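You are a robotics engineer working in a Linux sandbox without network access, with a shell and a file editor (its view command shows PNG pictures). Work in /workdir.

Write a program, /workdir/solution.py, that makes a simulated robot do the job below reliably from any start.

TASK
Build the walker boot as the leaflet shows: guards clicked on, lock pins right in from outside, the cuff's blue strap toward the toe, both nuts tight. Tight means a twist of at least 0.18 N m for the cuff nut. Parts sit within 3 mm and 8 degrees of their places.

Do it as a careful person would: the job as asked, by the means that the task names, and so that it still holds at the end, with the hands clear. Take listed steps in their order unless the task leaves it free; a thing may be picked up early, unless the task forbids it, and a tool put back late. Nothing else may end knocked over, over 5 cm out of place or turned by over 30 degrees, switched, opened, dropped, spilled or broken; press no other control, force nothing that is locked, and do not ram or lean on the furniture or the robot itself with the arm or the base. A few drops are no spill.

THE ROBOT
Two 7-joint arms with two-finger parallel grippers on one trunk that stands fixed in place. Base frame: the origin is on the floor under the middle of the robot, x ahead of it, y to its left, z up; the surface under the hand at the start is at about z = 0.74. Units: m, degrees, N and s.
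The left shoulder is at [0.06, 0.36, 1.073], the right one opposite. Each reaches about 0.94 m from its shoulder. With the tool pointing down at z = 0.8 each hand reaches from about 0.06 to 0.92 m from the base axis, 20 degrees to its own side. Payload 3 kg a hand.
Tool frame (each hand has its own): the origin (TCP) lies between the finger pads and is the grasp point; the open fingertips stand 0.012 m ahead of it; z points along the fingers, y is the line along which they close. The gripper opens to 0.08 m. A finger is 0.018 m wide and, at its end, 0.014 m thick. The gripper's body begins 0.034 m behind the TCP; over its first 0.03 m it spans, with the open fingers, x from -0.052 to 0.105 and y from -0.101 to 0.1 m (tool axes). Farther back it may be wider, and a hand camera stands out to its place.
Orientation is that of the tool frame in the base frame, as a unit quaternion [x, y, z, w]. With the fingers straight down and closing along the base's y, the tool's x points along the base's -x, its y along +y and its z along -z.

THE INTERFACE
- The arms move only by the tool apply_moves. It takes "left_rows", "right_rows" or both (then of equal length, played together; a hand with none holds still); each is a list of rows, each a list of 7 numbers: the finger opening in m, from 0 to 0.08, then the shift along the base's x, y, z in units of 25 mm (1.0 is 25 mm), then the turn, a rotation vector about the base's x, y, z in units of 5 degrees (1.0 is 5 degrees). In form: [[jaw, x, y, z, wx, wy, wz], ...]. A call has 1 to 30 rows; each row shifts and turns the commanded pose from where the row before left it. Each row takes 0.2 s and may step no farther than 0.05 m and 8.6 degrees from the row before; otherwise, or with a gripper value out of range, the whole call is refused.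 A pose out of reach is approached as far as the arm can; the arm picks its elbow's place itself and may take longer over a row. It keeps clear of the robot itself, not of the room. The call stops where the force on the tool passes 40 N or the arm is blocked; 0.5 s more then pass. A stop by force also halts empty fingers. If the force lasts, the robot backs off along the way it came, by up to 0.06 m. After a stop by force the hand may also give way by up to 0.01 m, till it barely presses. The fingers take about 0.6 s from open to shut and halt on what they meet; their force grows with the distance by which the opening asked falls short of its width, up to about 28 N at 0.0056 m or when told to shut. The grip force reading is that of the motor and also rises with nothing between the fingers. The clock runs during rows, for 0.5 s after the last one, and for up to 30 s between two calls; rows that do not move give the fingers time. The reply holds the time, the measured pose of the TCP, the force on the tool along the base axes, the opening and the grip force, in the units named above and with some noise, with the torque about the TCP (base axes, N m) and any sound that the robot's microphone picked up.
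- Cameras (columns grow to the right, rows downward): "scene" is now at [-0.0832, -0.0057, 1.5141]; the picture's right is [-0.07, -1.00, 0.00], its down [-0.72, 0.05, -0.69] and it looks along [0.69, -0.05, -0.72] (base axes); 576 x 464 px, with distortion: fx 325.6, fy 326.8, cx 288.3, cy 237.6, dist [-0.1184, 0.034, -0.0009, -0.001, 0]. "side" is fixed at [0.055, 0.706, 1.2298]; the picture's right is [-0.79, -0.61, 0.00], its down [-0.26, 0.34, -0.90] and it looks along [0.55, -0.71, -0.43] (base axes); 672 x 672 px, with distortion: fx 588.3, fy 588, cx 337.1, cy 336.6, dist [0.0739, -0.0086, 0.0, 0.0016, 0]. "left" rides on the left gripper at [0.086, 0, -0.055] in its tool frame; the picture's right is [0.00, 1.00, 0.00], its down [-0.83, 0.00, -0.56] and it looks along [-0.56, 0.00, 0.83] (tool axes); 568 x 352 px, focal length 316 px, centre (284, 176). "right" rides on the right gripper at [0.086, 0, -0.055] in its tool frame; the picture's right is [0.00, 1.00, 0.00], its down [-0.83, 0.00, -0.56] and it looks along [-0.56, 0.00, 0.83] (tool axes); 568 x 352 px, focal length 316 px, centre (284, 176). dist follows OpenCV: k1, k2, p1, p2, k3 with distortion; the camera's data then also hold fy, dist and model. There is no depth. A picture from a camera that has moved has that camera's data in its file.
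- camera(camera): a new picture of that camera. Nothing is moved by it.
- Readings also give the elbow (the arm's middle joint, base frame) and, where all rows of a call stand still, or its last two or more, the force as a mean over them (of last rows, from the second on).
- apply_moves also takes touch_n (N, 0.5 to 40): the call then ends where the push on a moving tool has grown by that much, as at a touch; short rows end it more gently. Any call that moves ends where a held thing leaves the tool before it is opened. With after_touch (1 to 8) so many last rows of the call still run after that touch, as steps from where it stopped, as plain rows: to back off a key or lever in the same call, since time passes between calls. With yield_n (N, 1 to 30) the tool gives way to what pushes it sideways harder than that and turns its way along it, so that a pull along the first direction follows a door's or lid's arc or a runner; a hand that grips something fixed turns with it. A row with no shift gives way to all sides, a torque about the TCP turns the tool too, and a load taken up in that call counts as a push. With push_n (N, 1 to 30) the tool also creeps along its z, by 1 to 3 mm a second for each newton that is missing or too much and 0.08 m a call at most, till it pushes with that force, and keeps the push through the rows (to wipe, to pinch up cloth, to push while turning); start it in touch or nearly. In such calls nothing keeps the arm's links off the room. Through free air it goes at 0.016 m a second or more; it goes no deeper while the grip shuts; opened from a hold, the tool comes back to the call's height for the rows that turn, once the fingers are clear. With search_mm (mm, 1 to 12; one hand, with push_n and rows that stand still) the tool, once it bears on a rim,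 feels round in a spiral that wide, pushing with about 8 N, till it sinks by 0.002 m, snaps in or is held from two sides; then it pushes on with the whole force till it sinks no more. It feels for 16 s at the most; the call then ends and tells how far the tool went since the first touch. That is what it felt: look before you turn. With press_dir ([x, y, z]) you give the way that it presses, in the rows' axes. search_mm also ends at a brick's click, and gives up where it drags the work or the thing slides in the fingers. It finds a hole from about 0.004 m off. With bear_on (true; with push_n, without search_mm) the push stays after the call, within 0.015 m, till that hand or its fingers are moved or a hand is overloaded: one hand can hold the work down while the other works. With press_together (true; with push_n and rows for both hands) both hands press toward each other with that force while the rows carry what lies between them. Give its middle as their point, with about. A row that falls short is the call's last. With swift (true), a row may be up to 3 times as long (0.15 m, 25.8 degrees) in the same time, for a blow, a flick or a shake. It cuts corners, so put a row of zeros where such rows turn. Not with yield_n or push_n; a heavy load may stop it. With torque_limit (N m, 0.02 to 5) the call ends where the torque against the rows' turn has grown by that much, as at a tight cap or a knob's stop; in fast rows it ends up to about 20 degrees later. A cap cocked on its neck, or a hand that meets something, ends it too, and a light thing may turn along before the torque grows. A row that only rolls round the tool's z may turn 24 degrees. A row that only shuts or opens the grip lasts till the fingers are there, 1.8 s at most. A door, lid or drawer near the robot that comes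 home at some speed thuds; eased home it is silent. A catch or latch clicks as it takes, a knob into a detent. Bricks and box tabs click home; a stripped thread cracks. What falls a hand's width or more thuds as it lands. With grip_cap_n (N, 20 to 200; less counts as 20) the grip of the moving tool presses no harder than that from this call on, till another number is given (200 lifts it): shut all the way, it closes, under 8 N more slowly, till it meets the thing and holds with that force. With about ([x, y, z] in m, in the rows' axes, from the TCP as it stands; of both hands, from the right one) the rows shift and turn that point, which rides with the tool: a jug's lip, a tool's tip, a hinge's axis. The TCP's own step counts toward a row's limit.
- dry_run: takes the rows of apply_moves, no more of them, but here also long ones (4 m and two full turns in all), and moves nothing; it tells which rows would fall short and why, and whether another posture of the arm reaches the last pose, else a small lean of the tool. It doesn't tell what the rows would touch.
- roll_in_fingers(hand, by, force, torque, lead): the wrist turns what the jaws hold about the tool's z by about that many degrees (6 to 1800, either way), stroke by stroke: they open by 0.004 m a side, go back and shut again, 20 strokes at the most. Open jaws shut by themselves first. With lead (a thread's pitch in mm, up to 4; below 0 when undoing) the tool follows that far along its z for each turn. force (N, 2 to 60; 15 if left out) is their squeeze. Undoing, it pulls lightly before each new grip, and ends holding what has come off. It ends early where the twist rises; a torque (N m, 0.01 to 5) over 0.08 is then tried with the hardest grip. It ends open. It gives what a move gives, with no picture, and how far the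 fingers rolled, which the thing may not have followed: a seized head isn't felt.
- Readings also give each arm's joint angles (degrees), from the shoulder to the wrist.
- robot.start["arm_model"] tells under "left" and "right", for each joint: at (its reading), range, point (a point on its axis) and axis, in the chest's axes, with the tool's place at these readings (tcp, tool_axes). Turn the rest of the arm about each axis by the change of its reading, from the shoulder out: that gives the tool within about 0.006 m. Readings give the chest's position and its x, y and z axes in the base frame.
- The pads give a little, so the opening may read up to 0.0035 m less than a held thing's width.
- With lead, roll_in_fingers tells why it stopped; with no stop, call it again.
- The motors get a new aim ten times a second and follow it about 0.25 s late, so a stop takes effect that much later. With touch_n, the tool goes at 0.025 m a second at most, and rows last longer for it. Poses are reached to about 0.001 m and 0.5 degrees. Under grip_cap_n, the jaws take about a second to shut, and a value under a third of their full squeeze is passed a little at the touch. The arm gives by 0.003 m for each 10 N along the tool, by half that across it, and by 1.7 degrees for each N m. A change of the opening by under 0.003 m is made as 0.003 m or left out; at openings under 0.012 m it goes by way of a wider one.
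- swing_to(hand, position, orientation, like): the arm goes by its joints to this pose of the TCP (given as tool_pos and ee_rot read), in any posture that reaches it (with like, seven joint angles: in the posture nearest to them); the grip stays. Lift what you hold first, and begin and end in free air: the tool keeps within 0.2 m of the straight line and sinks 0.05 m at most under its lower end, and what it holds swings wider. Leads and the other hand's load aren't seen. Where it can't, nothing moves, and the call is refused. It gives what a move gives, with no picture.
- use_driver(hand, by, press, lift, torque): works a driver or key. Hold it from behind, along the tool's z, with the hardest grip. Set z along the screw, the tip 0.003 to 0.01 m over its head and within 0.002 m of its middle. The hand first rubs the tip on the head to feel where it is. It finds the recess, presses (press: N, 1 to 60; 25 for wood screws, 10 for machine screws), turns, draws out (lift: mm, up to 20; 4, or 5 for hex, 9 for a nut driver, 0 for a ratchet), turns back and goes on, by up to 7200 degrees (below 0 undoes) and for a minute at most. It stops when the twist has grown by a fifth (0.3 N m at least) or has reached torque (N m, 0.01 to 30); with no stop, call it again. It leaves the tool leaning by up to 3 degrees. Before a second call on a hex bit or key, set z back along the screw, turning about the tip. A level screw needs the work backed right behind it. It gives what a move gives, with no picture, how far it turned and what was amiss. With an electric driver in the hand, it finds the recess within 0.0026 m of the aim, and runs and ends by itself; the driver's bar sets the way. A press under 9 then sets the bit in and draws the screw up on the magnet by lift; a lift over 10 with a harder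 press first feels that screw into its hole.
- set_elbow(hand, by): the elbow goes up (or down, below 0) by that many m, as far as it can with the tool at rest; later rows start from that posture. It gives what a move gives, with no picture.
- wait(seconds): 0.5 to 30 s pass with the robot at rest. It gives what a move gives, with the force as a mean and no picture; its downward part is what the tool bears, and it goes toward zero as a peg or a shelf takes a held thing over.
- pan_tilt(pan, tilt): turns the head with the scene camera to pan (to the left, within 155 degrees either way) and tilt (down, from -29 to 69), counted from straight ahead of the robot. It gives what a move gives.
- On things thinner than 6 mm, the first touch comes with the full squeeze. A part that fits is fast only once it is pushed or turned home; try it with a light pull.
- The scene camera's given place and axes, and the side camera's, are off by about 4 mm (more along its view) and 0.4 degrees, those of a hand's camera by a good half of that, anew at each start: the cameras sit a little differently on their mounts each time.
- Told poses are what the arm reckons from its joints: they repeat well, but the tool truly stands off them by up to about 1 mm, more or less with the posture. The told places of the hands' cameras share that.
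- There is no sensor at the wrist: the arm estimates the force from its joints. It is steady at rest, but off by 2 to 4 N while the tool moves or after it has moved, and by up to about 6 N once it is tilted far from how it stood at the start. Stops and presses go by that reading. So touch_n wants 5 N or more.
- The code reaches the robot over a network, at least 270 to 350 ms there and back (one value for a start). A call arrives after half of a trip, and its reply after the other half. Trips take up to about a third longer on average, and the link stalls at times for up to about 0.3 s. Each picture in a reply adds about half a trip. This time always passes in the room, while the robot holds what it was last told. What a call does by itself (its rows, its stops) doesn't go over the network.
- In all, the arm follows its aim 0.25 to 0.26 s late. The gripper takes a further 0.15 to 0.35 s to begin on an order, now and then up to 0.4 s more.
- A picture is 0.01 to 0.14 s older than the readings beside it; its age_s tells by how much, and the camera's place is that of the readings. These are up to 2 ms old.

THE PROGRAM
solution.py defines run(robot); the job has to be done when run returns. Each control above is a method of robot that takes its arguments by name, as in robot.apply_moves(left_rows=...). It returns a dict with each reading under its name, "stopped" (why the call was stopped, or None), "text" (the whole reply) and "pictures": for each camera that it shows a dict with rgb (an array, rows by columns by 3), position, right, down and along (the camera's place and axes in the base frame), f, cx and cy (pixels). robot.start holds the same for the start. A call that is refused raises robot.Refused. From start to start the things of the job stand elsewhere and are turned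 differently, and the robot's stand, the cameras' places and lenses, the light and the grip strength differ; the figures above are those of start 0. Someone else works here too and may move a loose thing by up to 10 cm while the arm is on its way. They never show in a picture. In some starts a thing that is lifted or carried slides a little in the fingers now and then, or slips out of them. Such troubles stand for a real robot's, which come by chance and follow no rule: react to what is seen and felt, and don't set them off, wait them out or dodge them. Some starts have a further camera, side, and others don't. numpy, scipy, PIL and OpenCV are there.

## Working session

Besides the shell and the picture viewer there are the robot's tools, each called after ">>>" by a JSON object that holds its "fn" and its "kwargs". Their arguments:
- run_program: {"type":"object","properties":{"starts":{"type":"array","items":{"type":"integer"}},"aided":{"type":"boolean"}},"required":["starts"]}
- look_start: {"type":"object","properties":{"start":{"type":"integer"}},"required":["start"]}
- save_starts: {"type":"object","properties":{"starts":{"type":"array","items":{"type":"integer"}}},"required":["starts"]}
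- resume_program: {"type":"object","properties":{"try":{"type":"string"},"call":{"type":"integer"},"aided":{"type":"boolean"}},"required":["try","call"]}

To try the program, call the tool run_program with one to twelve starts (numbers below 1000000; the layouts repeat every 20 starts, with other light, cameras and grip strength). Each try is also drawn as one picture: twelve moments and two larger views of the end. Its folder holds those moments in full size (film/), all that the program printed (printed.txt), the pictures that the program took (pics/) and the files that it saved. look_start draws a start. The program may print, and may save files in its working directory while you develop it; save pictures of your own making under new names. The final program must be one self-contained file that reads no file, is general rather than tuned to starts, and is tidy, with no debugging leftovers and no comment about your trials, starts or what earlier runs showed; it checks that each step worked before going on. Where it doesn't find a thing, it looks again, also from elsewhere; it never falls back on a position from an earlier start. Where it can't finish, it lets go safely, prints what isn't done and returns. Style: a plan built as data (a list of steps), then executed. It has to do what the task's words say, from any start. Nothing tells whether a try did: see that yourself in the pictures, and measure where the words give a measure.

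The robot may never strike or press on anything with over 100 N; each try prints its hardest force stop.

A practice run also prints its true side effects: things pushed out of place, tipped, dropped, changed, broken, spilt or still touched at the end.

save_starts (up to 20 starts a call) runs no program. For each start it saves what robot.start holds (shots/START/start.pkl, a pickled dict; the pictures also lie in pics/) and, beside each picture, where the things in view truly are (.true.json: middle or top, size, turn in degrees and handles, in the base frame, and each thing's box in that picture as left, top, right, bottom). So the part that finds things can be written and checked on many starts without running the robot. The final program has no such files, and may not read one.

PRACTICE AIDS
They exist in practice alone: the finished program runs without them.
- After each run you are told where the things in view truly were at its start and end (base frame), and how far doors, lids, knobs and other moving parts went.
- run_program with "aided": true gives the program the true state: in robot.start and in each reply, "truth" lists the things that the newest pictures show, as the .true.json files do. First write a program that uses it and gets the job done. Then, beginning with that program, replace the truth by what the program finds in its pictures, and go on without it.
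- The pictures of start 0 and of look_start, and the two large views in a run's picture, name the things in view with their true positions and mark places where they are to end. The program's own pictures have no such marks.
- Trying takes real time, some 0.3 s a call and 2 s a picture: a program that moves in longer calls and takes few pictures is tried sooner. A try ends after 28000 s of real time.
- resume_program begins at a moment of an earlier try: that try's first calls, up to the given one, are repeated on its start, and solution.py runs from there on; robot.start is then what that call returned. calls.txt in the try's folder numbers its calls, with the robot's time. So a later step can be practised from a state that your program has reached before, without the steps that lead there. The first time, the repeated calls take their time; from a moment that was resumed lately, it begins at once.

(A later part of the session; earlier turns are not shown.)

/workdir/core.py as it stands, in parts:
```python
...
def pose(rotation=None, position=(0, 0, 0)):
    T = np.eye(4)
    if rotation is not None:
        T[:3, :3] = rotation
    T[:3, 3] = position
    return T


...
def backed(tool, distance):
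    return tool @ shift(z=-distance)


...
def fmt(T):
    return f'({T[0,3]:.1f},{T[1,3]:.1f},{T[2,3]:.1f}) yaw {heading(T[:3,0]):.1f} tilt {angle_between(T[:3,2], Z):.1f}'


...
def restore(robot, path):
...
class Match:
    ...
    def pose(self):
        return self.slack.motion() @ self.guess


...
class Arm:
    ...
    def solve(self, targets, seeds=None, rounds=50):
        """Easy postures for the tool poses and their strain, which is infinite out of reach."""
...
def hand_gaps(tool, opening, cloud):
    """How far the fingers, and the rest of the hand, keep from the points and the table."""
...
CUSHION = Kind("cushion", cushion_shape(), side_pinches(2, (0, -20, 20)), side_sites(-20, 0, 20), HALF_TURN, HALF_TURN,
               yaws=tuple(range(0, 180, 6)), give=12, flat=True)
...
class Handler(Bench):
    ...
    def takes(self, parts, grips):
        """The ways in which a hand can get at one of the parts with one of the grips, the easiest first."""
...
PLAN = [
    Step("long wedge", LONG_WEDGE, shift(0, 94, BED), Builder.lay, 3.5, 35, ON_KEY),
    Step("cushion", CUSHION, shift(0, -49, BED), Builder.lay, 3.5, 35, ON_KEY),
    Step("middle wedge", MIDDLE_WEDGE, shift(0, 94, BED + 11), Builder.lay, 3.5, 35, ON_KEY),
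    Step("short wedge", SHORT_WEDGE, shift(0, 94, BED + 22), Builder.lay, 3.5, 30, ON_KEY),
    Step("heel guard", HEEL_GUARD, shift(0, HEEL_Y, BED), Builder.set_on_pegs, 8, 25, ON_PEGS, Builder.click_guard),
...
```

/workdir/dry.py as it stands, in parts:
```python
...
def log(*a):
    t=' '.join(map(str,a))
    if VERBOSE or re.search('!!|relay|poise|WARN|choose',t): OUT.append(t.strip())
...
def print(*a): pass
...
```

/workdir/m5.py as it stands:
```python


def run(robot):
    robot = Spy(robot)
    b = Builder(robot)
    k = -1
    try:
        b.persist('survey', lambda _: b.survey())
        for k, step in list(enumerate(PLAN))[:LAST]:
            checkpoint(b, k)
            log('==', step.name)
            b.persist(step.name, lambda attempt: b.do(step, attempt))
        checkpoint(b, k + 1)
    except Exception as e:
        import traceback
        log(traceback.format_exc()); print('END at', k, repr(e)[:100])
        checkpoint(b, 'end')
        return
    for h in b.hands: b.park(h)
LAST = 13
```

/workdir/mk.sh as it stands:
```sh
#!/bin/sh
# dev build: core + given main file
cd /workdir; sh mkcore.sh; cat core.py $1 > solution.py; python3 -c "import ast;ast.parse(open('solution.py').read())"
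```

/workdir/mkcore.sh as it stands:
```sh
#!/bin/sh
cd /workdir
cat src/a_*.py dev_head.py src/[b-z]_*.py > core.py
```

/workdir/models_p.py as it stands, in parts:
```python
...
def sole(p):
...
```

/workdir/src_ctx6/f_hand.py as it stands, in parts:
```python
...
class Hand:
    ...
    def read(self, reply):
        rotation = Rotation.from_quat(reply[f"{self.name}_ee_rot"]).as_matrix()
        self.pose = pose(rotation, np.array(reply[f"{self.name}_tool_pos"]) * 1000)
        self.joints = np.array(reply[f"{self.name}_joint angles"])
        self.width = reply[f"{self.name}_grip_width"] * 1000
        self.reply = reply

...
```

```bash
cd /workdir && cat src/i_handle.py dev_head.py; cat dry.py
```

```text
# ---------------------------------------------------------------- moving loose parts

EASY, AWKWARD = 4.5, 9.0  # limits on the cost of a way to take and place a part
DRAG_JAW = 22.0  # the fingers' opening when they press on a flat part
DRAGS = sorted(product(range(-220, 221, 10), range(-120, 121, 10), range(-90, 91, 15)), key=np.linalg.norm)
MEETINGS = [shift(480, y, TABLE + z) @ turn(Y, roll) for y in (-200, 0, 200) for z in (150, 240) for roll in range(0, 360, 30)]


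@dataclass(eq=False)
class Choice:
    """Who takes which part how, and as which of its twins it is to arrive."""
    cost: float
    hand: Hand
    part: Part
    grip: Grip
    pick_joints: np.ndarray
    place_joints: np.ndarray = None
    twin: np.ndarray = None


def crowding_at(tool, entry, grip, cloud, margin):
    """The penalty for bringing a part in from `entry`, and for taking the hand away."""
    last = shift(*unit(entry) * grip.short) @ tool
    way = [last, *line(last, shift(*entry) @ tool, 12, 90)]
    way += [raised(way[-1], h) for h in (30, 60, 100)] + [backed(last, d) for d in (20, 45)]
    return crowding(way, grip.width + 2, cloud, margin)


class Handler(Bench):
    """Takes parts up and puts them down, and moves those that can't be taken as they lie."""

    def takes(self, parts, grips):
        """The ways in which a hand can get at one of the parts with one of the grips, the easiest first."""
        takes = []
        for part in parts:
            cloud, own, free = self.cloud(part), apply(part.pose, part.kind.shape.cloud), []
            for grip in grips:
                tool = part.pose @ grip.pose
                if tool[2, 2] < 0 and hand_gaps(tool, 0, own)[1] > 2:
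                    penalty = crowding([backed(tool, d) for d in (0, 15, 40, 100)] + [raised(tool, 40)], grip.width + grip.spare, cloud)
                    if np.isfinite(penalty):
                        free.append((grip, tool, penalty))
            for hand in self.hands if free else ():
                postures, strains = hand.arm.solve_pairs([tool for _, tool, _ in free], [backed(tool, 100) for _, tool, _ in free])
                crossing = max(0.0, -hand.side * part.pose[1, 3] - 100) / 60
                for (grip, _, penalty), joints, strain in zip(free, postures, strains):
                    if np.isfinite(strain):
                        squeeze = max(0.0, ARM_GAP - apart(hand.arm.body(joints), hand.other.parked_body)) / 5
                        takes.append(Choice(grip.cost + penalty + strain + crossing + squeeze, hand, part, grip, joints))
        return sorted(takes, key=lambda take: take.cost)

    def choose(self, takes, goal, entry, limit, twins):
        """The easiest of the takes with which its part can be brought to the goal, which it enters from `entry`."""
        choices = []
        for hand in self.hands:
            ways = [(take, twin) for take in takes if take.hand is hand and take.cost < limit for twin in twins]
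            if ways:
                tools = [goal @ twin @ take.grip.pose for take, twin in ways]
                postures, strains = hand.arm.solve_pairs(tools, [raised(shift(*entry) @ tool, 30) for tool in tools])
                choices += [replace(take, cost=take.cost + strain, place_joints=joints, twin=twin)
                            for (take, twin), joints, strain in zip(ways, postures, strains)]
        best, cloud = None, cache(self.cloud)
        for choice in sorted(choices, key=lambda c: c.cost):
            if choice.cost < limit:
                choice.cost += crowding_at(goal @ choice.twin @ choice.grip.pose, entry, choice.grip, cloud(choice.part), 0.3)
            if choice.cost < limit:
                best, limit = choice, choice.cost
        if best: log(f"  choose {best.part.kind.name}: {best.hand.name} grip {(best.part.kind.grips if best.grip in best.part.kind.grips else best.part.kind.holds).index(best.grip)} twin {untwist(best.twin)[3:]} cost {best.cost:.2f} q {best.pick_joints.round()} {best.place_joints.round()}")  #DBG
        return best

    def fetch(self, kind, goal, entry):
        """Takes up a loose part so that it can be brought to the goal; if none lies right for that, one is moved first."""
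        parts = [p for p in self.parts if p.kind is kind and p.step is None]
        for _ in range(5):
            self.find_lost()
            takes = self.takes(parts, kind.grips)
            for limit in (EASY, AWKWARD):
                choice = self.choose(takes, goal, entry, limit, kind.twins)
                if choice:
                    self.pick(choice)
                    return choice
                if self.relay(takes if limit == EASY else self.takes(parts, kind.holds), goal, entry, limit):
                    break
            else:
                if not any(remedy(part) for remedy in (self.turn_over, self.drag_clear, self.make_room) for part in parts):
                    break
        parts[0].lost = True
        raise Trouble(f"no hand can take the {kind.name} as it lies")

    def pick(self, choice):
        hand, part, grip = choice.hand, choice.part, choice.grip
        hand.jaw = 80.0
        self.travel(hand, backed(part.pose @ grip.pose, 100) @ shift(y=25), choice.pick_joints)
        views = [hand.look()]
        self.confirm(part, views)
        hand.go(backed(part.pose @ grip.pose, 40))
        hand.set_jaw(grip.width + grip.spare)
        views.append(hand.look())
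        self.confirm(part, views)
        show('pick', views[-1:], [(part.kind.shape, part.pose)])  #DBG
        if not self.grasp(hand, part, grip):
            part.lost = True
            raise Trouble(f"the {part.kind.name} was not gripped")
        hand.go(raised(hand.aim, 30), 8)

    def grasp(self, hand, part, grip):
        """Brings the open fingers around a part and shuts them; tells if they hold it."""
        target = self.pose_of(part) @ grip.pose
        hand.go(backed(target, 20))
        hand.move(target, 4, touch_n=12)
        if gap(hand.pose, target)[0] < 3:
            hand.set_jaw(0)
        if grip.width - part.kind.give < hand.width < grip.width + 3:
            hand.load, hand.hold, hand.grip = part, inv(grip.pose), grip
        return hand.load is part

    def put_down(self, hand, places):
        """Lays the held part in the first of the places that the hand can get to, or else where it was."""
        part, cloud = hand.load, self.cloud(hand.load)
        places = [*places, part.pose]
        tools = [place @ inv(hand.hold) for place in places]
        strains = hand.arm.solve_pairs(tools, [backed(tool, 85) for tool in tools])[1]
        best = next((k for k, tool in enumerate(tools)
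                     if strains[k] + crowding_at(tool, 30 * Z, hand.grip, cloud, -2) < AWKWARD), -1)
        self.travel(hand, raised(tools[best], 30))
        hand.move(tools[best], 4, touch_n=12)
        hand.load, part.pose = None, places[best]
        self.let_go(hand, hand.grip.spare)

    def let_go(self, hand, spare):
        hand.set_jaw(max(hand.width, hand.grip.width) + spare)
        hand.go(backed(hand.aim, 15), 5)
        hand.go(backed(hand.aim, 30))
        hand.jaw = 80.0
        hand.go(backed(hand.aim, 40))

    def free_places(self, kind, near):
        """Poses in which a part could rest on a board or beside the boot with room around it, the most like `near` first."""
        held = [hand.load for hand in self.hands]
        things = np.vstack([apply(T, shape.cloud) for shape, T in self.solids(*held) + self.solids_of(self.rests)])
        things, everything = cKDTree(things[:, :2]), cKDTree(self.cloud(*held)[:, :2])
        span = np.linspace(-1, 1, 4) * max(0.0, 130 - kind.shape.radius)
        spots = [(apply(board.pose, (x, y, BOARD)), things) for board in self.boards for x in span for y in span]
        spots += [(apply(self.sole.pose, (side * (x + kind.shape.radius), y, 0)), everything)
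                  for side in SIDES for x in (75, 105) for y in (-40, 20, 80)]
        rest = shift(*-apply(kind.rest, kind.shape.middle)[:2]) @ kind.rest
        places = []
        for (spot, tree), yaw in product(spots, (0, -60, 60, -120, 120, 180)):
            place = shift(*spot) @ turn(Z, heading(near[:3, 0]) + yaw) @ rest
            room = tree.query(apply(place, kind.shape.cloud[::3])[:, :2])[0].min()
            if room > 10:
                places.append((np.linalg.norm(spot - near[:3, 3]) + abs(yaw) + 10 * max(0.0, 35 - room), place))
        return [place for _, place in sorted(places, key=lambda p: p[0])]

    def set_aside(self, takes, places, limit):
        for place in islice(places, 8 if takes else 0):
            choice = self.choose(takes, place, 30 * Z, limit, [pose()])
            if choice:
                log('  relay to', fmt(place))  #DBG
                self.pick(choice)
                self.put_down(choice.hand, [place, *self.free_places(choice.part.kind, place)])
                return True
        return False

    def relay(self, takes, goal, entry, limit):
        """Moves a part to a free place from where a hand can bring it to the goal; tells if it could."""
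        if not takes:
            return False
        kind = takes[0].part.kind
        return self.set_aside(takes, (place for place in self.free_places(kind, goal)[:40] if self.choose(
            self.takes([Part(kind, place)], kind.grips), goal, entry, limit - 0.5, kind.twins)), limit)

    def make_room(self, part):
        """Moves a neighbour of the part away from it; tells if it could."""
        def distance(T):
            return gap(T, part.pose)[0]
        for other in sorted(self.parts, key=lambda p: distance(p.pose)):
            if other.kind.grips and other.step is None and other is not part and distance(other.pose) < 170:
                places = (place for place in self.free_places(other.kind, other.pose) if distance(place) > 180)
                if self.set_aside(self.takes([other], other.kind.grips), places, AWKWARD):
                    return True
        return False

    def nearest(self, tools):
        """The hand that gets to one of the tool poses most easily, that pose, and the arm's posture there."""
        ways = [(strain, hand, tool, q) for hand in self.hands for tool, q, strain in zip(tools, *hand.arm.solve(tools))]
        return min(ways, key=lambda way: way[0] + gap(way[1].pose, way[2])[0] / 200)[1:]

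    def drag(self, part, path):
        """Leads a flat part along a path with two fingertips on its top; tells if there was room to.

        The path begins with the part's pose laid level, and lowered by as much as the fingers are to press.
        """
        cloud, points, grips = self.cloud(part), part.kind.shape.cloud, []
        for spin in turns(Z, range(0, 180, 45)):
            y, x, _ = np.abs(apply(inv(spin), points)).T
            top = apply(path[0], points[(x < PAD) & (y > DRAG_JAW / 2) & (y < DRAG_JAW / 2 + FINGER)])[:, 2].max()
            grips += [grip for grip in pinches((*path[0][:2, 3], top), (path[0] @ spin)[:3, 0], DRAG_JAW, (0, -24, 24))
                      if np.isfinite(crowding([T @ inv(path[0]) @ grip.pose for T in path[::4] + path[-1:]], DRAG_JAW, cloud))]
        if not grips:
            return False
        hand, tool, joints = self.nearest([grip.pose for grip in grips if grip.cost == min(g.cost for g in grips)])
        hand.jaw = DRAG_JAW
        self.travel(hand, raised(tool, 30), joints)
        hand.go(raised(tool, 12), 6)
        hand.move(tool, 1.2, touch_n=20)
        hand.follow([T @ inv(path[0]) @ tool for T in path])
        show('drag', [hand.look()], [(part.kind.shape, part.pose)])  #DBG
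        hand.go(raised(hand.aim, 20), 5)
        hand.go(raised(hand.aim, 40))
        hand.set_jaw(80)
        return True

    def drag_clear(self, part):
        """Drags a flat part to where the fingers can get around it; tells if it could."""
        kind, cloud = part.kind, self.cloud(part)
        if not kind.flat or abs(part.pose[2, 2]) < 0.9:
            return False
        middle = apply(part.pose, 5 * Z)[2]
        start = laid_flat(part.pose, part.pose[2, 3] - 2.5)
        core = kind.shape.middle + 0.9 * (kind.shape.points[::2] - kind.shape.middle)
        front = min(board.pose[0, 3] for board in self.boards) - 125
        walls, floor = (cKDTree(np.vstack([cloud[np.abs(cloud[:, 2] - middle - z) < 5, :2], [[0, 0]]])) for z in (3, -7.5))

        def clear(T):
            borne = T[0, 3] > front if middle < TABLE + BOARD + 2 else floor.query(T[:2, 3])[0] < 8
            return borne and walls.query(apply(T, core)[:, :2])[0].min() > 2

        for x, y, yaw in DRAGS[1:]:
            goal = shift(x, y) @ start @ turn(Z, yaw)
            tools = (frame((*goal[:2, 3], middle), goal[:3, 0], -Z) @ turn(Y, tilt) @ shift(z=-TIP) for tilt in (0, -24, 24))
            if clear(goal) and any(np.isfinite(crowding([tool, backed(tool, 20)], 71, cloud)) for tool in tools):
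                path = [start, *line(start, goal, 3, 3)]
                if all(map(clear, path[2:])) and self.drag(part, path):
                    log('  dragged', x, y, yaw)  #DBG
                    part.pose, part.lost = goal, True
                    return True
        return False

    def plan_handover(self, part):
        """The easiest way to take a part and pass it on: the take, the other hand's grip, the part's pose and both postures."""
        kind, cloud, best = part.kind, self.cloud(part), (2 * AWKWARD, None)
        for take in self.takes([part], kind.holds)[:80]:
            giver, taker = take.hand, take.hand.other
            body = apply(ALOFT @ take.grip.pose, hand_shape(round(take.grip.width), True).skin)
            for grip in kind.grips:
                ways = take.grip.pose[:3, 2], grip.pose[:3, 2]
                cost = take.cost + grip.cost + (180 - angle_between(*ways)) / 20
                if cost > best[0] or angle_between(*ways) < 90:
                    continue
                cost += crowding([ALOFT @ backed(grip.pose, d) for d in (0, 20, 45, 70)], grip.width + grip.spare, body, 3)
                if cost > best[0]:
                    continue
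                meetings = [T @ inv(frame(grip.pose[:3, 3], (1, np.e, np.pi), giver.side * (ways[1] - ways[0])) @ turn(X, 90))
                            for T in MEETINGS]
                giving, strains = giver.arm.solve([T @ take.grip.pose for T in meetings])
                taking, more = taker.arm.solve_pairs([T @ grip.pose for T in meetings], [T @ backed(grip.pose, 70) for T in meetings])
                for T, total, *postures in zip(meetings, cost + strains + more, giving, taking):
                    if total < best[0]:
                        total += T[2, 3] / 200 - TABLE / 200 + crowding([raised(T @ g.pose, -15) for g in (take.grip, grip)], 80, cloud)
                        best = min(best, (total, (take, grip, T, *postures)), key=lambda plan: plan[0])
        if best[1]: log(f"  handover {best[0]:.1f} {best[1][0].hand.name} angle {angle_between(best[1][0].grip.pose[:3, 2], best[1][1].pose[:3, 2]):.0f} {fmt(best[1][2])} {best[1][3].round()} {best[1][4].round()}")  #DBG
        return best[1]

    def turn_over(self, part):
        """Passes a toppled part from hand to hand, and lays it down the right way up; tells if it could."""
        plan = part.kind.topple(part.pose) > 30 and self.plan_handover(part)
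        if not plan:
            return False
        take, grip, meeting, giving, taking = plan
        giver, taker = take.hand, take.hand.other
        self.pick(take)
        self.travel(giver, meeting @ take.grip.pose, giving)
        taker.jaw = 80.0
        self.travel(taker, backed(meeting @ grip.pose, 70), taking)
        views = self.both_views(giver)
        giver.hold = inv(giver.pose) @ self.fit_held(giver, views, []).pose
        show('handover', views, self.solids_of([part]))  #DBG
        taker.set_jaw(grip.width + grip.spare)
        if not self.grasp(taker, part, grip):
            raise Trouble(f"the {part.kind.name} was not handed over")
        giver.load = None
        self.let_go(giver, take.grip.spare)
        self.park(giver)
        self.put_down(taker, self.free_places(part.kind, self.sole.pose))
        part.lost = True
        return True


import pickle as _pk, time as _tm, re as _re, os as _os
np.set_printoptions(precision=2, suppress=True, linewidth=200)
_LOG = None
_T0 = _tm.time()
_SHOTS = []
def log(*a):
    global _LOG
    if _LOG is None: _LOG = open('o.txt', 'w')
    print(*a, file=_LOG, flush=True)
def sounds(reply):
    t = reply.get('text', '')
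    return ' | '.join(l.strip() for l in t.split('\n') if _re.search('sound|click|thud|crack|heard|micro|slid|left the', l, _re.I))
def logcall(hand, control, aims, arguments, reply, stop):
    o = {k: v for k, v in arguments.items() if 'rows' not in k and k not in ('position', 'orientation', 'like', 'hand')}
    n = [len(v) for k, v in arguments.items() if 'rows' in k]
    st = _re.sub(r'stopped in row (\d+).*as was asked.*', r'TOUCH \1', stop or '').split('; the commanded')[0]
    extra = {k: v for k, v in reply.items() if not _re.match('left_|right_|chest|text|stopped|time_s|pictures|head pan|truth|.* joints allow', k)}
    for h in aims:
        quiet = '.' if not (st or extra or sounds(reply)) else ' '
        log(f"  {quiet}{reply['time_s']:.0f} {h.name} {control[:5]} {n} {o or ''} {h.pose[:3, 3].round(1)} off {(h.pose - h.aim)[:3, 3].round(1)} F {reply.get(h.name + '_force')} w {h.width:.1f} {st} {extra or sounds(reply)}")
def show(tag, views, items, cameras=None):
    """saves pictures with the shapes' edges on them"""
    _os.makedirs('dbg', exist_ok=True)
    for v in views:
        cam = v.pose @ cameras[v].motion() if cameras and v in cameras else v.pose
        im = cv2.resize((255 * (v.rgb[..., ::-1] / 255.) ** 0.8).astype(np.uint8), None, fx=2, fy=2, interpolation=cv2.INTER_CUBIC)
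        for k, (shape, T) in enumerate(items):
            i = shape.seen_from(apply(inv(T), cam[:3, 3]))
            w = apply(T, shape.points[i]); w = w[v.shows(w, cam, [x for j, x in enumerate(items) if j != k])]
            for u in v.pixels(apply(inv(cam), w)):
                cv2.circle(im, tuple(np.round(((u + .5) * 2 - .5) * 8).astype(int)), 6, [(0, 255, 0), (255, 0, 255), (0, 200, 255), (255, 255, 0)][k % 4], -1, cv2.LINE_AA, 3)
        if v.size[0] == 568: im = cv2.rotate(im, cv2.ROTATE_180)
        n = len(_SHOTS); _SHOTS.append(tag)
        cv2.putText(im, f'{n} {tag}', (5, im.shape[0] - 8), 0, 0.8, (0, 0, 255), 2)
        cv2.imwrite(f'dbg/{n:03d}.jpg', im); log(f'   [dbg {n} {tag}]')
def dump(name, x):
    _pk.dump(x, open(name + '.pkl', 'wb'))
def fmt(T):
    return f'({T[0,3]:.1f},{T[1,3]:.1f},{T[2,3]:.1f}) yaw {heading(T[:3,0]):.1f} tilt {angle_between(T[:3,2], Z):.1f}'


class Spy:
    """counts calls and their real time"""
    def __init__(s, robot): s._r = robot; s.start = robot.start; s.n = 0; s.t = 0; s.Refused = robot.Refused; s.truth = None; s.time = 0
    def __getattr__(s, name):
        f = getattr(s._r, name)
        def g(**k):
            t = _tm.time()
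            try: r = f(**k)
            finally: s.t += _tm.time() - t; s.n += 1
            if r.get('truth'): s.truth = r['truth']
            s.time = r.get('time_s', s.time)
            return r
        return g
def _kinds(): return {v.name: v for v in globals().values() if isinstance(v, Kind)}
class _P(_pk.Pickler):
    def persistent_id(s, o):
        if isinstance(o, Kind): return o.name
        if isinstance(o, Spy): return '@robot'
        if isinstance(o, Step): return ('@step', PLAN.index(o))
        if isinstance(o, Grip): return next((('@grip', k.name, k.holds.index(o)) for k in _kinds().values() if o in k.grips or 'holds' in k.__dict__ and o in k.holds), '@none')
def _save(b, path, extra):
    st = dict(b.__dict__); st['hands'] = [h.__dict__ | {'arm': h.arm.__dict__, 'reply': None, 'other': None} for h in b.hands]; st.pop('left'); st.pop('right')
    st['_extra'] = extra
    f = open(path, 'wb'); p = _P(f)
    def view(v):
        hands = [(round(2 * (sh.prisms[0].outline[0, 0] + 1)), len(sh.prisms) > 2, T) for sh, T in v.hands]
        return dict, ((('@view', 1), *{k: x for k, x in v.__dict__.items() if k not in ('image', '_likeness', 'hands')}.items(), ('hands', hands)),)
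    p.dispatch_table = {Part: lambda o: (dict, ((('@part', id(o)), *o.__dict__.items()),)), View: view}
    p.dump((st, getattr(b.robot, 'n', 0))); f.close()
def checkpoint(b, name):
    log(f'## checkpoint {name} call {b.robot.n} sim {b.robot.time:.0f} real {_tm.time() - _T0:.0f} in calls {b.robot.t:.0f}')
    _save(b, f'state_{name}.pkl', None)
def record(b, tag, *extra):
    if isinstance(b.robot, Spy):
        _os.makedirs('rec', exist_ok=True); _save(b, f'rec/{len(_SHOTS):03d}_{tag}.pkl', list(extra))
def restore(robot, path):
    class U(_pk.Unpickler):
        def persistent_load(s, n): return robot if n == '@robot' else None if n == '@none' else PLAN[n[1]] if n[0] == '@step' else _kinds()[n[1]].holds[n[2]] if isinstance(n, tuple) else _kinds()[n]
    st, robot.n = U(open(path, 'rb')).load(); seen = {}
    def fix(o):
        if isinstance(o, dict) and '@part' in o:
            if o['@part'] not in seen: seen[o['@part']] = Part(**{k: fix(v) for k, v in o.items() if k not in ('@part', 'out')})
            return seen[o['@part']]
        if isinstance(o, dict) and '@view' in o:
            v = View.__new__(View); v.__dict__ = dict(o); v._likeness = {}; v.hands = [(hand_shape(w, whole), T) for w, whole, T in o['hands']]
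            v.image = cv2.GaussianBlur(np.sqrt(v.rgb.astype(np.float32) * 128), (0, 0), 0.55)
            return v
        if isinstance(o, dict): return {k: fix(v) for k, v in o.items()}
        if isinstance(o, list): return [fix(v) for v in o]
        return o
    st = fix(st); b = Builder.__new__(Builder); b.__dict__ = {}; hands = []
    for d in st.pop('hands'):
        h = Hand.__new__(Hand); h.__dict__ = d; a = Arm.__new__(Arm); a.__dict__ = d['arm']; h.arm = a; hands.append(h)
    for h in hands:
        h.parked = shift(400, h.side * 520, TABLE + 370) @ DOWN; h.parked_body = h.arm.body(h.arm.solve([h.parked])[0][0])
    b.__dict__ = st; b.left, b.right = b.hands = tuple(hands); b.left.other, b.right.other = b.right, b.left
    return b

"""dry.py [layouts]: the plan with a perfect robot and no pictures"""
import sys,glob,re,time
exec(open('/workdir/core.py').read())
OUT=[]
def log(*a):
    t=' '.join(map(str,a))
    if VERBOSE or re.search('!!|relay|poise|WARN|choose',t): OUT.append(t.strip())
print_=print
def print(*a): pass
show=record=lambda *a,**k:None
VERBOSE='-v' in sys.argv
class R:
    class Refused(Exception): pass
class V:
    def __init__(s,h): s.pose=h.pose@h.told_mount
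B=None; STAT={}
def call(self,control,aims,**k):
    self.reply={'heard':'snap','stopped':None}
    if control=='roll_in_fingers': return 'twist'
    for h,aim in aims.items():
        if control=='swing_to': h.joints=np.array(k['like']); continue
        if control!='apply_moves': continue
        T=h.aim; touch='touch_n' in k; cloud=B.cloud(h.load,B.near); rows=k[h.name+'_rows']; STAT['rows']+=len(rows)
        worst=[9,9,999,99]; tree=cKDTree(cloud)
        for i,r in enumerate(rows):
            T=pose(Rotation.from_rotvec(np.array(r[4:])*5,degrees=True).as_matrix()@T[:3,:3],T[:3,3]+np.array(r[1:4])*25)
            if i%3==2 or i==len(rows)-1:
                q,s=h.arm.solve([T],h.joints,14); h.joints=q[0]
                if np.isinf(s[0]) and gap(h.arm.forward(q)[0][0],T)[0]>15: log('WARN unreachable',h.name,T[:3,3].round(),q[0].round())
                if not touch: worst=np.minimum(worst,[*hand_gaps(T,min(max(h.jaw,h.width),80),cloud),apart(h.arm.body(h.joints),h.other.arm.body(h.other.joints)),tree.query(h.arm.body(h.joints)[0][:32])[0].min()-60])
        if worst[0]<-2 or worst[1]<2 or worst[2]<(62 if not B.handing else 3) or worst[3]<5: log('WARN gaps',h.name,np.round(worst),T[:3,3].round(),sys._getframe(3).f_code.co_name,sys._getframe(4).f_code.co_name)
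        h.aim=h.pose=aim
        h.width=h.jaw if h.jaw>0 else (h.want if B.picking else h.load.kind and h.grip.width if h.load else 0)
        if k.get('touch_n',0)>20:
            back=(aim-T)*0
            h.aim=h.pose=shift(*(-np.array(rows[0][1:4])*25*(len(rows)-(8 if len(aims)==1 else 2))))@aim
Hand.call=call; Hand.look=lambda s:V(s)
Bench.confirm=lambda *a:None; Bench.measure=lambda *a:None
def inspect(s,part,views):
    part.pose=s.pose_of(part); done=getattr(part,'seen',0); part.seen=1
    part.off=np.array([8 if part.kind is PIN and not done else 0,0,0]); return True
Bench.inspect=inspect
_pick=Handler.pick
def pick(s,c):
    s.picking=True; c.hand.want=c.grip.width; s.near=c.part; _pick(s,c); s.picking=False
Handler.pick=pick
_watch=Bench.watch
def watch(s,*a):
    r=_watch(s,*a)
    if not r: log('WARN no watch',a[0].name,a[3][0][:3,3].round(),a[0].other.joints.round())
    return r
Bench.watch=watch
def one(f):
    global B
    B=b=restore(R(),f); b.handing=False; b.picking=False; b.near=None; t=time.time(); STAT['rows']=0; OUT.clear()
    for h in b.hands: h.reply={'text':''}
    for k,step in enumerate(PLAN):
        n=len(OUT)
        try: b.persist(step.name, lambda attempt: b.do(step, attempt))
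        except Hopeless as e: log('!! HOPELESS',e)
        L=OUT[n:]; ch=[l for l in L if l.startswith('choose')]
        keep=list(dict.fromkeys(l for l in L if not l.startswith('choose') and not (l.startswith('poise') and float(l.split()[3])<2.5) or VERBOSE))
        if ch and float(re.search(r'cost (\S+)',ch[-1])[1])>3 and not VERBOSE: keep.append(ch[-1])
        OUT[n:]=[f'   {step.name}: {l}'[:150] for l in keep[:(99 if VERBOSE else 3)]]
        if not any(p.step is step for p in b.parts):
            p=next(p for p in b.parts if p.kind is step.kind and p.step is None); p.step,p.seat=step,step.seat
            for h in b.hands: h.load=None
    return f"{f} rows {STAT['rows']} t {time.time()-t:.0f}\n"+'\n'.join(OUT)
if __name__=='__main__':
    files={int(re.search(r'start(\d+)',f)[1])%20:f for f in sorted(glob.glob('/workdir/runs/0[3-9]*/state_0.pkl'))}
    want=[int(a) for a in sys.argv[1:] if a.isdigit()] or sorted(files)
    from multiprocessing import Pool
    with Pool(2) as P:
        for r in P.imap(one,[files[w] for w in want]): print_(r.replace('/workdir/runs/','').strip(),flush=True)
```

```bash
cd /workdir && export OMP_NUM_THREADS=1 OPENBLAS_NUM_THREADS=1 && sh mk.sh m5.py && time python3 dry.py 2>&1 | cut -c1-170 | tail -90
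```

```text
035_start40/state_0.pkl rows 2520 t 51
   left upright: choose upright: left grip 2 twin [  0.   0. 180.] cost 4.17 q [ 11.  14.   1. 135. -20.  32. -66.] [  11.   31.    8.  108.  107.   5
   right lock pin: relay to (737.2,-159.0,749.0) yaw 104.9 tilt 0.0
   right lock pin: choose lock pin: right grip 6 twin [-30.   0.   0.] cost 3.76 q [-0. 50.  5. 79. 35. 63. 59.] [  7.  42.   7. 101.  73.  33.  15.]
   right nut: relay to (618.9,-181.2,740.0) yaw -75.1 tilt 0.0
035_start41/state_0.pkl rows 2417 t 44
035_start42/state_0.pkl rows 2552 t 52
   long wedge: relay to (461.4,-79.5,739.9) yaw -110.3 tilt 0.0
   left upright: WARN unreachable left [337. 383. 886.] [ 12. -17.   1. 169. -54.  51. -34.]
   right lock pin: relay to (503.9,-94.8,748.9) yaw 69.7 tilt 0.0
   right lock pin: WARN unreachable left [319. 343. 847.] [-11. -11.   1. 169.  55.  43.  26.]
   right lock pin: WARN unreachable left [313. 345. 847.] [-13. -12.   2. 169.  55.  43.  29.]
037_start43/state_0.pkl rows 2612 t 57
   right lock pin: relay to (661.1,-239.5,756.9) yaw 92.3 tilt 0.0
   right nut: relay to (510.1,-241.0,747.9) yaw -87.7 tilt 0.0
035_start44/state_0.pkl rows 2350 t 44
   long wedge: choose long wedge: right grip 14 twin [0. 0. 0.] cost 3.16 q [-20.  -3.  -8. 165.  18.  12. -88.] [ 22.  28.   2. 115.  -1.  36.   5.]
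030_start25/state_0.pkl rows 2250 t 46
   right lock pin: WARN no watch right [ 612. -163.  796.] [ 53.  64.  -3.  61. -40.  65. -11.]
030_start26/state_0.pkl rows 2249 t 46
   left lock pin: WARN no watch left [543.  33. 796.] [ 41.  60.   2.  65.  -8.  93. -63.]
030_start27/state_0.pkl rows 2516 t 47
   long wedge: choose long wedge: right grip 14 twin [0. 0. 0.] cost 3.18 q [-11.  -7.  -4. 166.  -6.  21. -12.] [ 17.  21.   2. 128.  -1.  31.  40.]
   cushion: choose cushion: right grip 31 twin [0. 0. 0.] cost 3.60 q [  0.   8.   0. 151.  -2.   9.  -0.] [  18.   17.    4.  132.   10.   41. -147.]
   left lock pin: WARN no watch left [645. -86. 796.] [ 35.  44.  -2.  98. -47.  54.   4.]
030_start28/state_0.pkl rows 2436 t 46
   left lock pin: WARN no watch left [612. -45. 796.] [ 39.  45.  -1.  94. -41.  61.   9.]
030_start29/state_0.pkl rows 2442 t 48
   left lock pin: WARN no watch left [641. -77. 796.] [ 35.  41.  -3. 104. -56.  45.   0.]
030_start30/state_0.pkl rows 2283 t 48
   right lock pin: WARN no watch right [595. -76. 796.] [ 48.  49.  -2.  89. -48.  53.  -3.]
031_start31/state_0.pkl rows 2563 t 50
   long wedge: relay to (507.9,-2.3,739.7) yaw -107.5 tilt 0.0
   right lock pin: choose lock pin: right grip 4 twin [30.  0.  0.] cost 3.50 q [61. 43.  5. 84. -9. 77. -9.] [  2.  18.   2. 136.  44.  53.  83.]
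031_start32/state_0.pkl rows 2538 t 46
   long wedge: relay to (489.8,-308.0,739.9) yaw -99.9 tilt 0.0
   left lock pin: WARN no watch left [630. -86. 796.] [ 35.  40.  -2. 105. -55.  47.   3.]
031_start33/state_0.pkl rows 2402 t 48
   heel guard: relay to (673.5,-83.2,739.8) yaw -12.5 tilt 0.0
   right lock pin: WARN no watch right [728. -17. 796.] [ 40.  68.  -4.  53. -37.  69. -11.]
multiprocessing.pool.RemoteTraceback: 
"""
Traceback (most recent call last):
  File "/workdir/dry.py", line 59, in one
    try: b.persist(step.name, lambda attempt: b.do(step, attempt))
         ~~~~~~~~~^^^^^^^^^^^^^^^^^^^^^^^^^^^^^^^^^^^^^^^^^^^^^^^^
  File "<string>", line 1887, in persist
  File "/workdir/dry.py", line 59, in <lambda>
    try: b.persist(step.name, lambda attempt: b.do(step, attempt))
                                              ~~~~^^^^^^^^^^^^^^^
  File "<string>", line 1918, in do
  File "<string>", line 1935, in place
  File "<string>", line 1642, in fetch
  File "<string>", line 1412, in find_lost
  File "<string>", line 1398, in find
  File "<string>", line 1352, in spot
AttributeError: 'V' object has no attribute 'free_of'
"""

The above exception was the direct cause of the following exception:

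Traceback (most recent call last):
  File "/workdir/dry.py", line 74, in <module>
    for r in P.imap(one,[files[w] for w in want]): print_(r.replace('/workdir/runs/','').strip(),flush=True)
             ~~~~~~^^^^^^^^^^^^^^^^^^^^^^^^^^^^^^
AttributeError: 'V' object has no attribute 'free_of'
real	5m47.372s
user	11m11.709s
sys	0m0.738s
```

```bash
cd /workdir && export OMP_NUM_THREADS=1 OPENBLAS_NUM_THREADS=1 && python3 - <<'E'
import re
s=open('dry.py').read()
s=s.replace("Bench.inspect=inspect\n","Bench.inspect=inspect\ndef _find(s,part): log('!! find',part.kind.name); part.lost=False\nBench.find=_find\n")
open('dry.py','w').write(s)
E
time timeout 560 python3 dry.py 14 15 16 17 18 19 2>&1 | cut -c1-170 | tail -50
```

```text
031_start34/state_0.pkl rows 2659 t 52
   long wedge: choose long wedge: right grip 19 twin [0. 0. 0.] cost 3.30 q [  2.  -1.   1. 155.  -1.  39.  -4.] [  27.   17.    3.  138.  -25.   16. 
   cushion: WARN gaps right [ -3.   9. 285.  49.] [ 530. -263.  767.] drag_clear <genexpr>
   cushion: !! find cushion
   right lock pin: relay to (574.2,-240.3,757.0) yaw 91.2 tilt 0.0
035_start35/state_0.pkl rows 2594 t 58
   heel guard: relay to (573.3,67.6,739.8) yaw -11.7 tilt 0.0
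   right lock pin: relay to (691.5,-193.8,757.0) yaw 108.3 tilt 0.0
   right nut: relay to (615.5,-193.8,747.9) yaw -71.7 tilt 0.0
035_start36/state_0.pkl rows 2136 t 45
   middle wedge: choose middle wedge: right grip 4 twin [0. 0. 0.] cost 3.51 q [  2.  12.  -1. 139. -23.  32. -79.] [30. 57.  3. 59.  4. 74. 27.]
   right lock pin: WARN no watch right [674. -72. 796.] [ 45.  60.  -4.  70. -43.  58. -11.]
035_start37/state_0.pkl rows 2428 t 48
   middle wedge: choose middle wedge: right grip 23 twin [0. 0. 0.] cost 4.78 q [-29.   7.  -4. 151. -97.   6. -66.] [  23.   27.   -5.  125.  -29.
035_start38/state_0.pkl rows 2232 t 46
   right lock pin: WARN no watch right [ 593. -150.  796.] [ 54.  67.  -3.  55. -34.  76.  -2.]
   right lock pin: choose lock pin: left grip 4 twin [-30.   0.   0.] cost 3.41 q [ 18.  -2.   2. 160.  63.  27.  49.] [ 53.  64.  -2.  57. -34.  78.
035_start39/state_0.pkl rows 2440 t 49
real	2m35.174s
user	4m44.791s
sys	0m0.535s
```

```bash
cd /workdir && export OMP_NUM_THREADS=1 OPENBLAS_NUM_THREADS=1 && grep -n "choose\|relay" runs/031_start34/o.txt | head -8 | cut -c1-200; ls runs/031_start34 | head -40; cat > t13.py <<'E'
exec(open('/workdir/core.py').read())
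log=print
class R:
    class Refused(Exception): pass
b=restore(R(),'runs/031_start34/state_1.pkl')
step=PLAN[1]; parts=[p for p in b.parts if p.kind is CUSHION]
p=parts[0]; print(fmt(p.pose), fmt(b.sole.pose))
t=b.takes(parts,CUSHION.grips); print(len(t),[round(x.cost,1) for x in t][:10])
t2=b.takes(parts,CUSHION.holds); print(len(t2),[round(x.cost,1) for x in t2][:10])
cloud=b.cloud(p)
for g in CUSHION.grips[:14]:
    tool=p.pose@g.pose
    print(np.round([hand_gaps(backed(tool,d),65,cloud) for d in (0,15,40)],1).ravel(), [np.round(h.arm.solve([tool])[1],1) for h in b.hands])
E
python3 t13.py
```

```text
146:  choose long wedge: left grip 0 twin [0. 0. 0.] cost 2.24 q [  62.   70.    4.   52.   -4.   58. -107.]
151:  choose long wedge: left grip 0 twin [0. 0. 0.] cost 2.24 q [  62.   70.    4.   52.   -4.   58. -107.]
156:  choose long wedge: left grip 0 twin [0. 0. 0.] cost 2.24 q [  62.   70.    4.   52.   -4.   58. -107.]
161:  choose long wedge: left grip 0 twin [0. 0. 0.] cost 2.24 q [  62.   70.    4.   52.   -4.   58. -107.]
166:  choose long wedge: left grip 0 twin [0. 0. 0.] cost 2.24 q [  62.   70.    4.   52.   -4.   58. -107.]
171:  choose long wedge: left grip 0 twin [0. 0. 0.] cost 2.24 q [  62.   70.    4.   52.   -4.   58. -107.]
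176:  choose long wedge: left grip 0 twin [0. 0. 0.] cost 2.24 q [  62.   70.    4.   52.   -4.   58. -107.]
181:  choose long wedge: left grip 0 twin [0. 0. 0.] cost 2.24 q [  62.   70.    4.   52.   -4.   58. -107.]
calls.txt
dbg
film
film.png
o.txt
pics
printed.txt
rec
solution.py
state_0.pkl
state_end.pklTraceback (most recent call last):
  File "/workdir/t13.py", line 5, in <module>
    b=restore(R(),'runs/031_start34/state_1.pkl')
  File "<string>", line 194, in restore
FileNotFoundError: [Errno 2] No such file or directory: 'runs/031_start34/state_1.pkl'
```

```bash
cd /workdir && ls runs/031_start34/dbg | head -3; grep -n "dbg" runs/031_start34/o.txt | head -12
```

```text
000.jpg
001.jpg
002.jpg
141:   [dbg 0 survey]
142:   [dbg 1 survey]
143:   [dbg 2 survey]
```

```bash
cd /workdir && export OMP_NUM_THREADS=1 OPENBLAS_NUM_THREADS=1 && sed -i "s#state_1.pkl#state_0.pkl#; s#^p=parts.*#b.parts=[p for p in b.parts if p.kind is not LONG_WEDGE]; p=parts[0]; print(fmt(p.pose), fmt(b.sole.pose))#" t13.py && python3 t13.py; ls runs | grep -E "start(14|34)"
```

```text
(530.1,-253.3,747.8) yaw 90.5 tilt 0.7 (465.8,-83.1,739.6) yaw -88.8 tilt 0.0
0 []
0 []
[ 1.3  1.1 16.2  4.2 33.2 28.9] [array([0.9]), array([0.3])]
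[ 1.3  1.1 16.2  4.2 33.2 28.9] [array([1.]), array([0.2])]
[ 1.7  1.1 13.5  1.7 33.2 24.2] [array([inf]), array([0.2])]
[ 1.5  1.1 14.2  5.8 33.3 30.5] [array([0.8]), array([0.4])]
[ 1.5  1.1 14.2  5.8 33.3 30.5] [array([0.7]), array([0.5])]
[ 1.7  1.1 13.5  1.7 33.2 24.2] [array([inf]), array([0.2])]
[ 1.8  1.2 12.7  1.6 29.5 21.2] [array([inf]), array([0.3])]
[ 1.3  0.  12.3  9.3 29.4 34.1] [array([0.9]), array([1.9])]
[ 1.3  0.  12.3  9.3 29.4 34.1] [array([0.8]), array([2.])]
[ 1.8  1.2 12.7  1.6 29.5 21.2] [array([inf]), array([0.2])]
[ 1.3 -2.5 10.5  1.7 24.4 16.5] [array([inf]), array([0.3])]
[ 1.5 -1.1  9.9  0.  24.7 13.6] [array([1.2]), array([4.4])]
[ 1.5  0.   9.9  4.7 24.7 27.6] [array([1.]), array([4.6])]
[ 1.3  1.4 10.5  1.7 24.4 21. ] [array([inf]), array([0.2])]
002_start14
003_start14
004_start14
006_start14
007_start14
009_start14
031_start34
```

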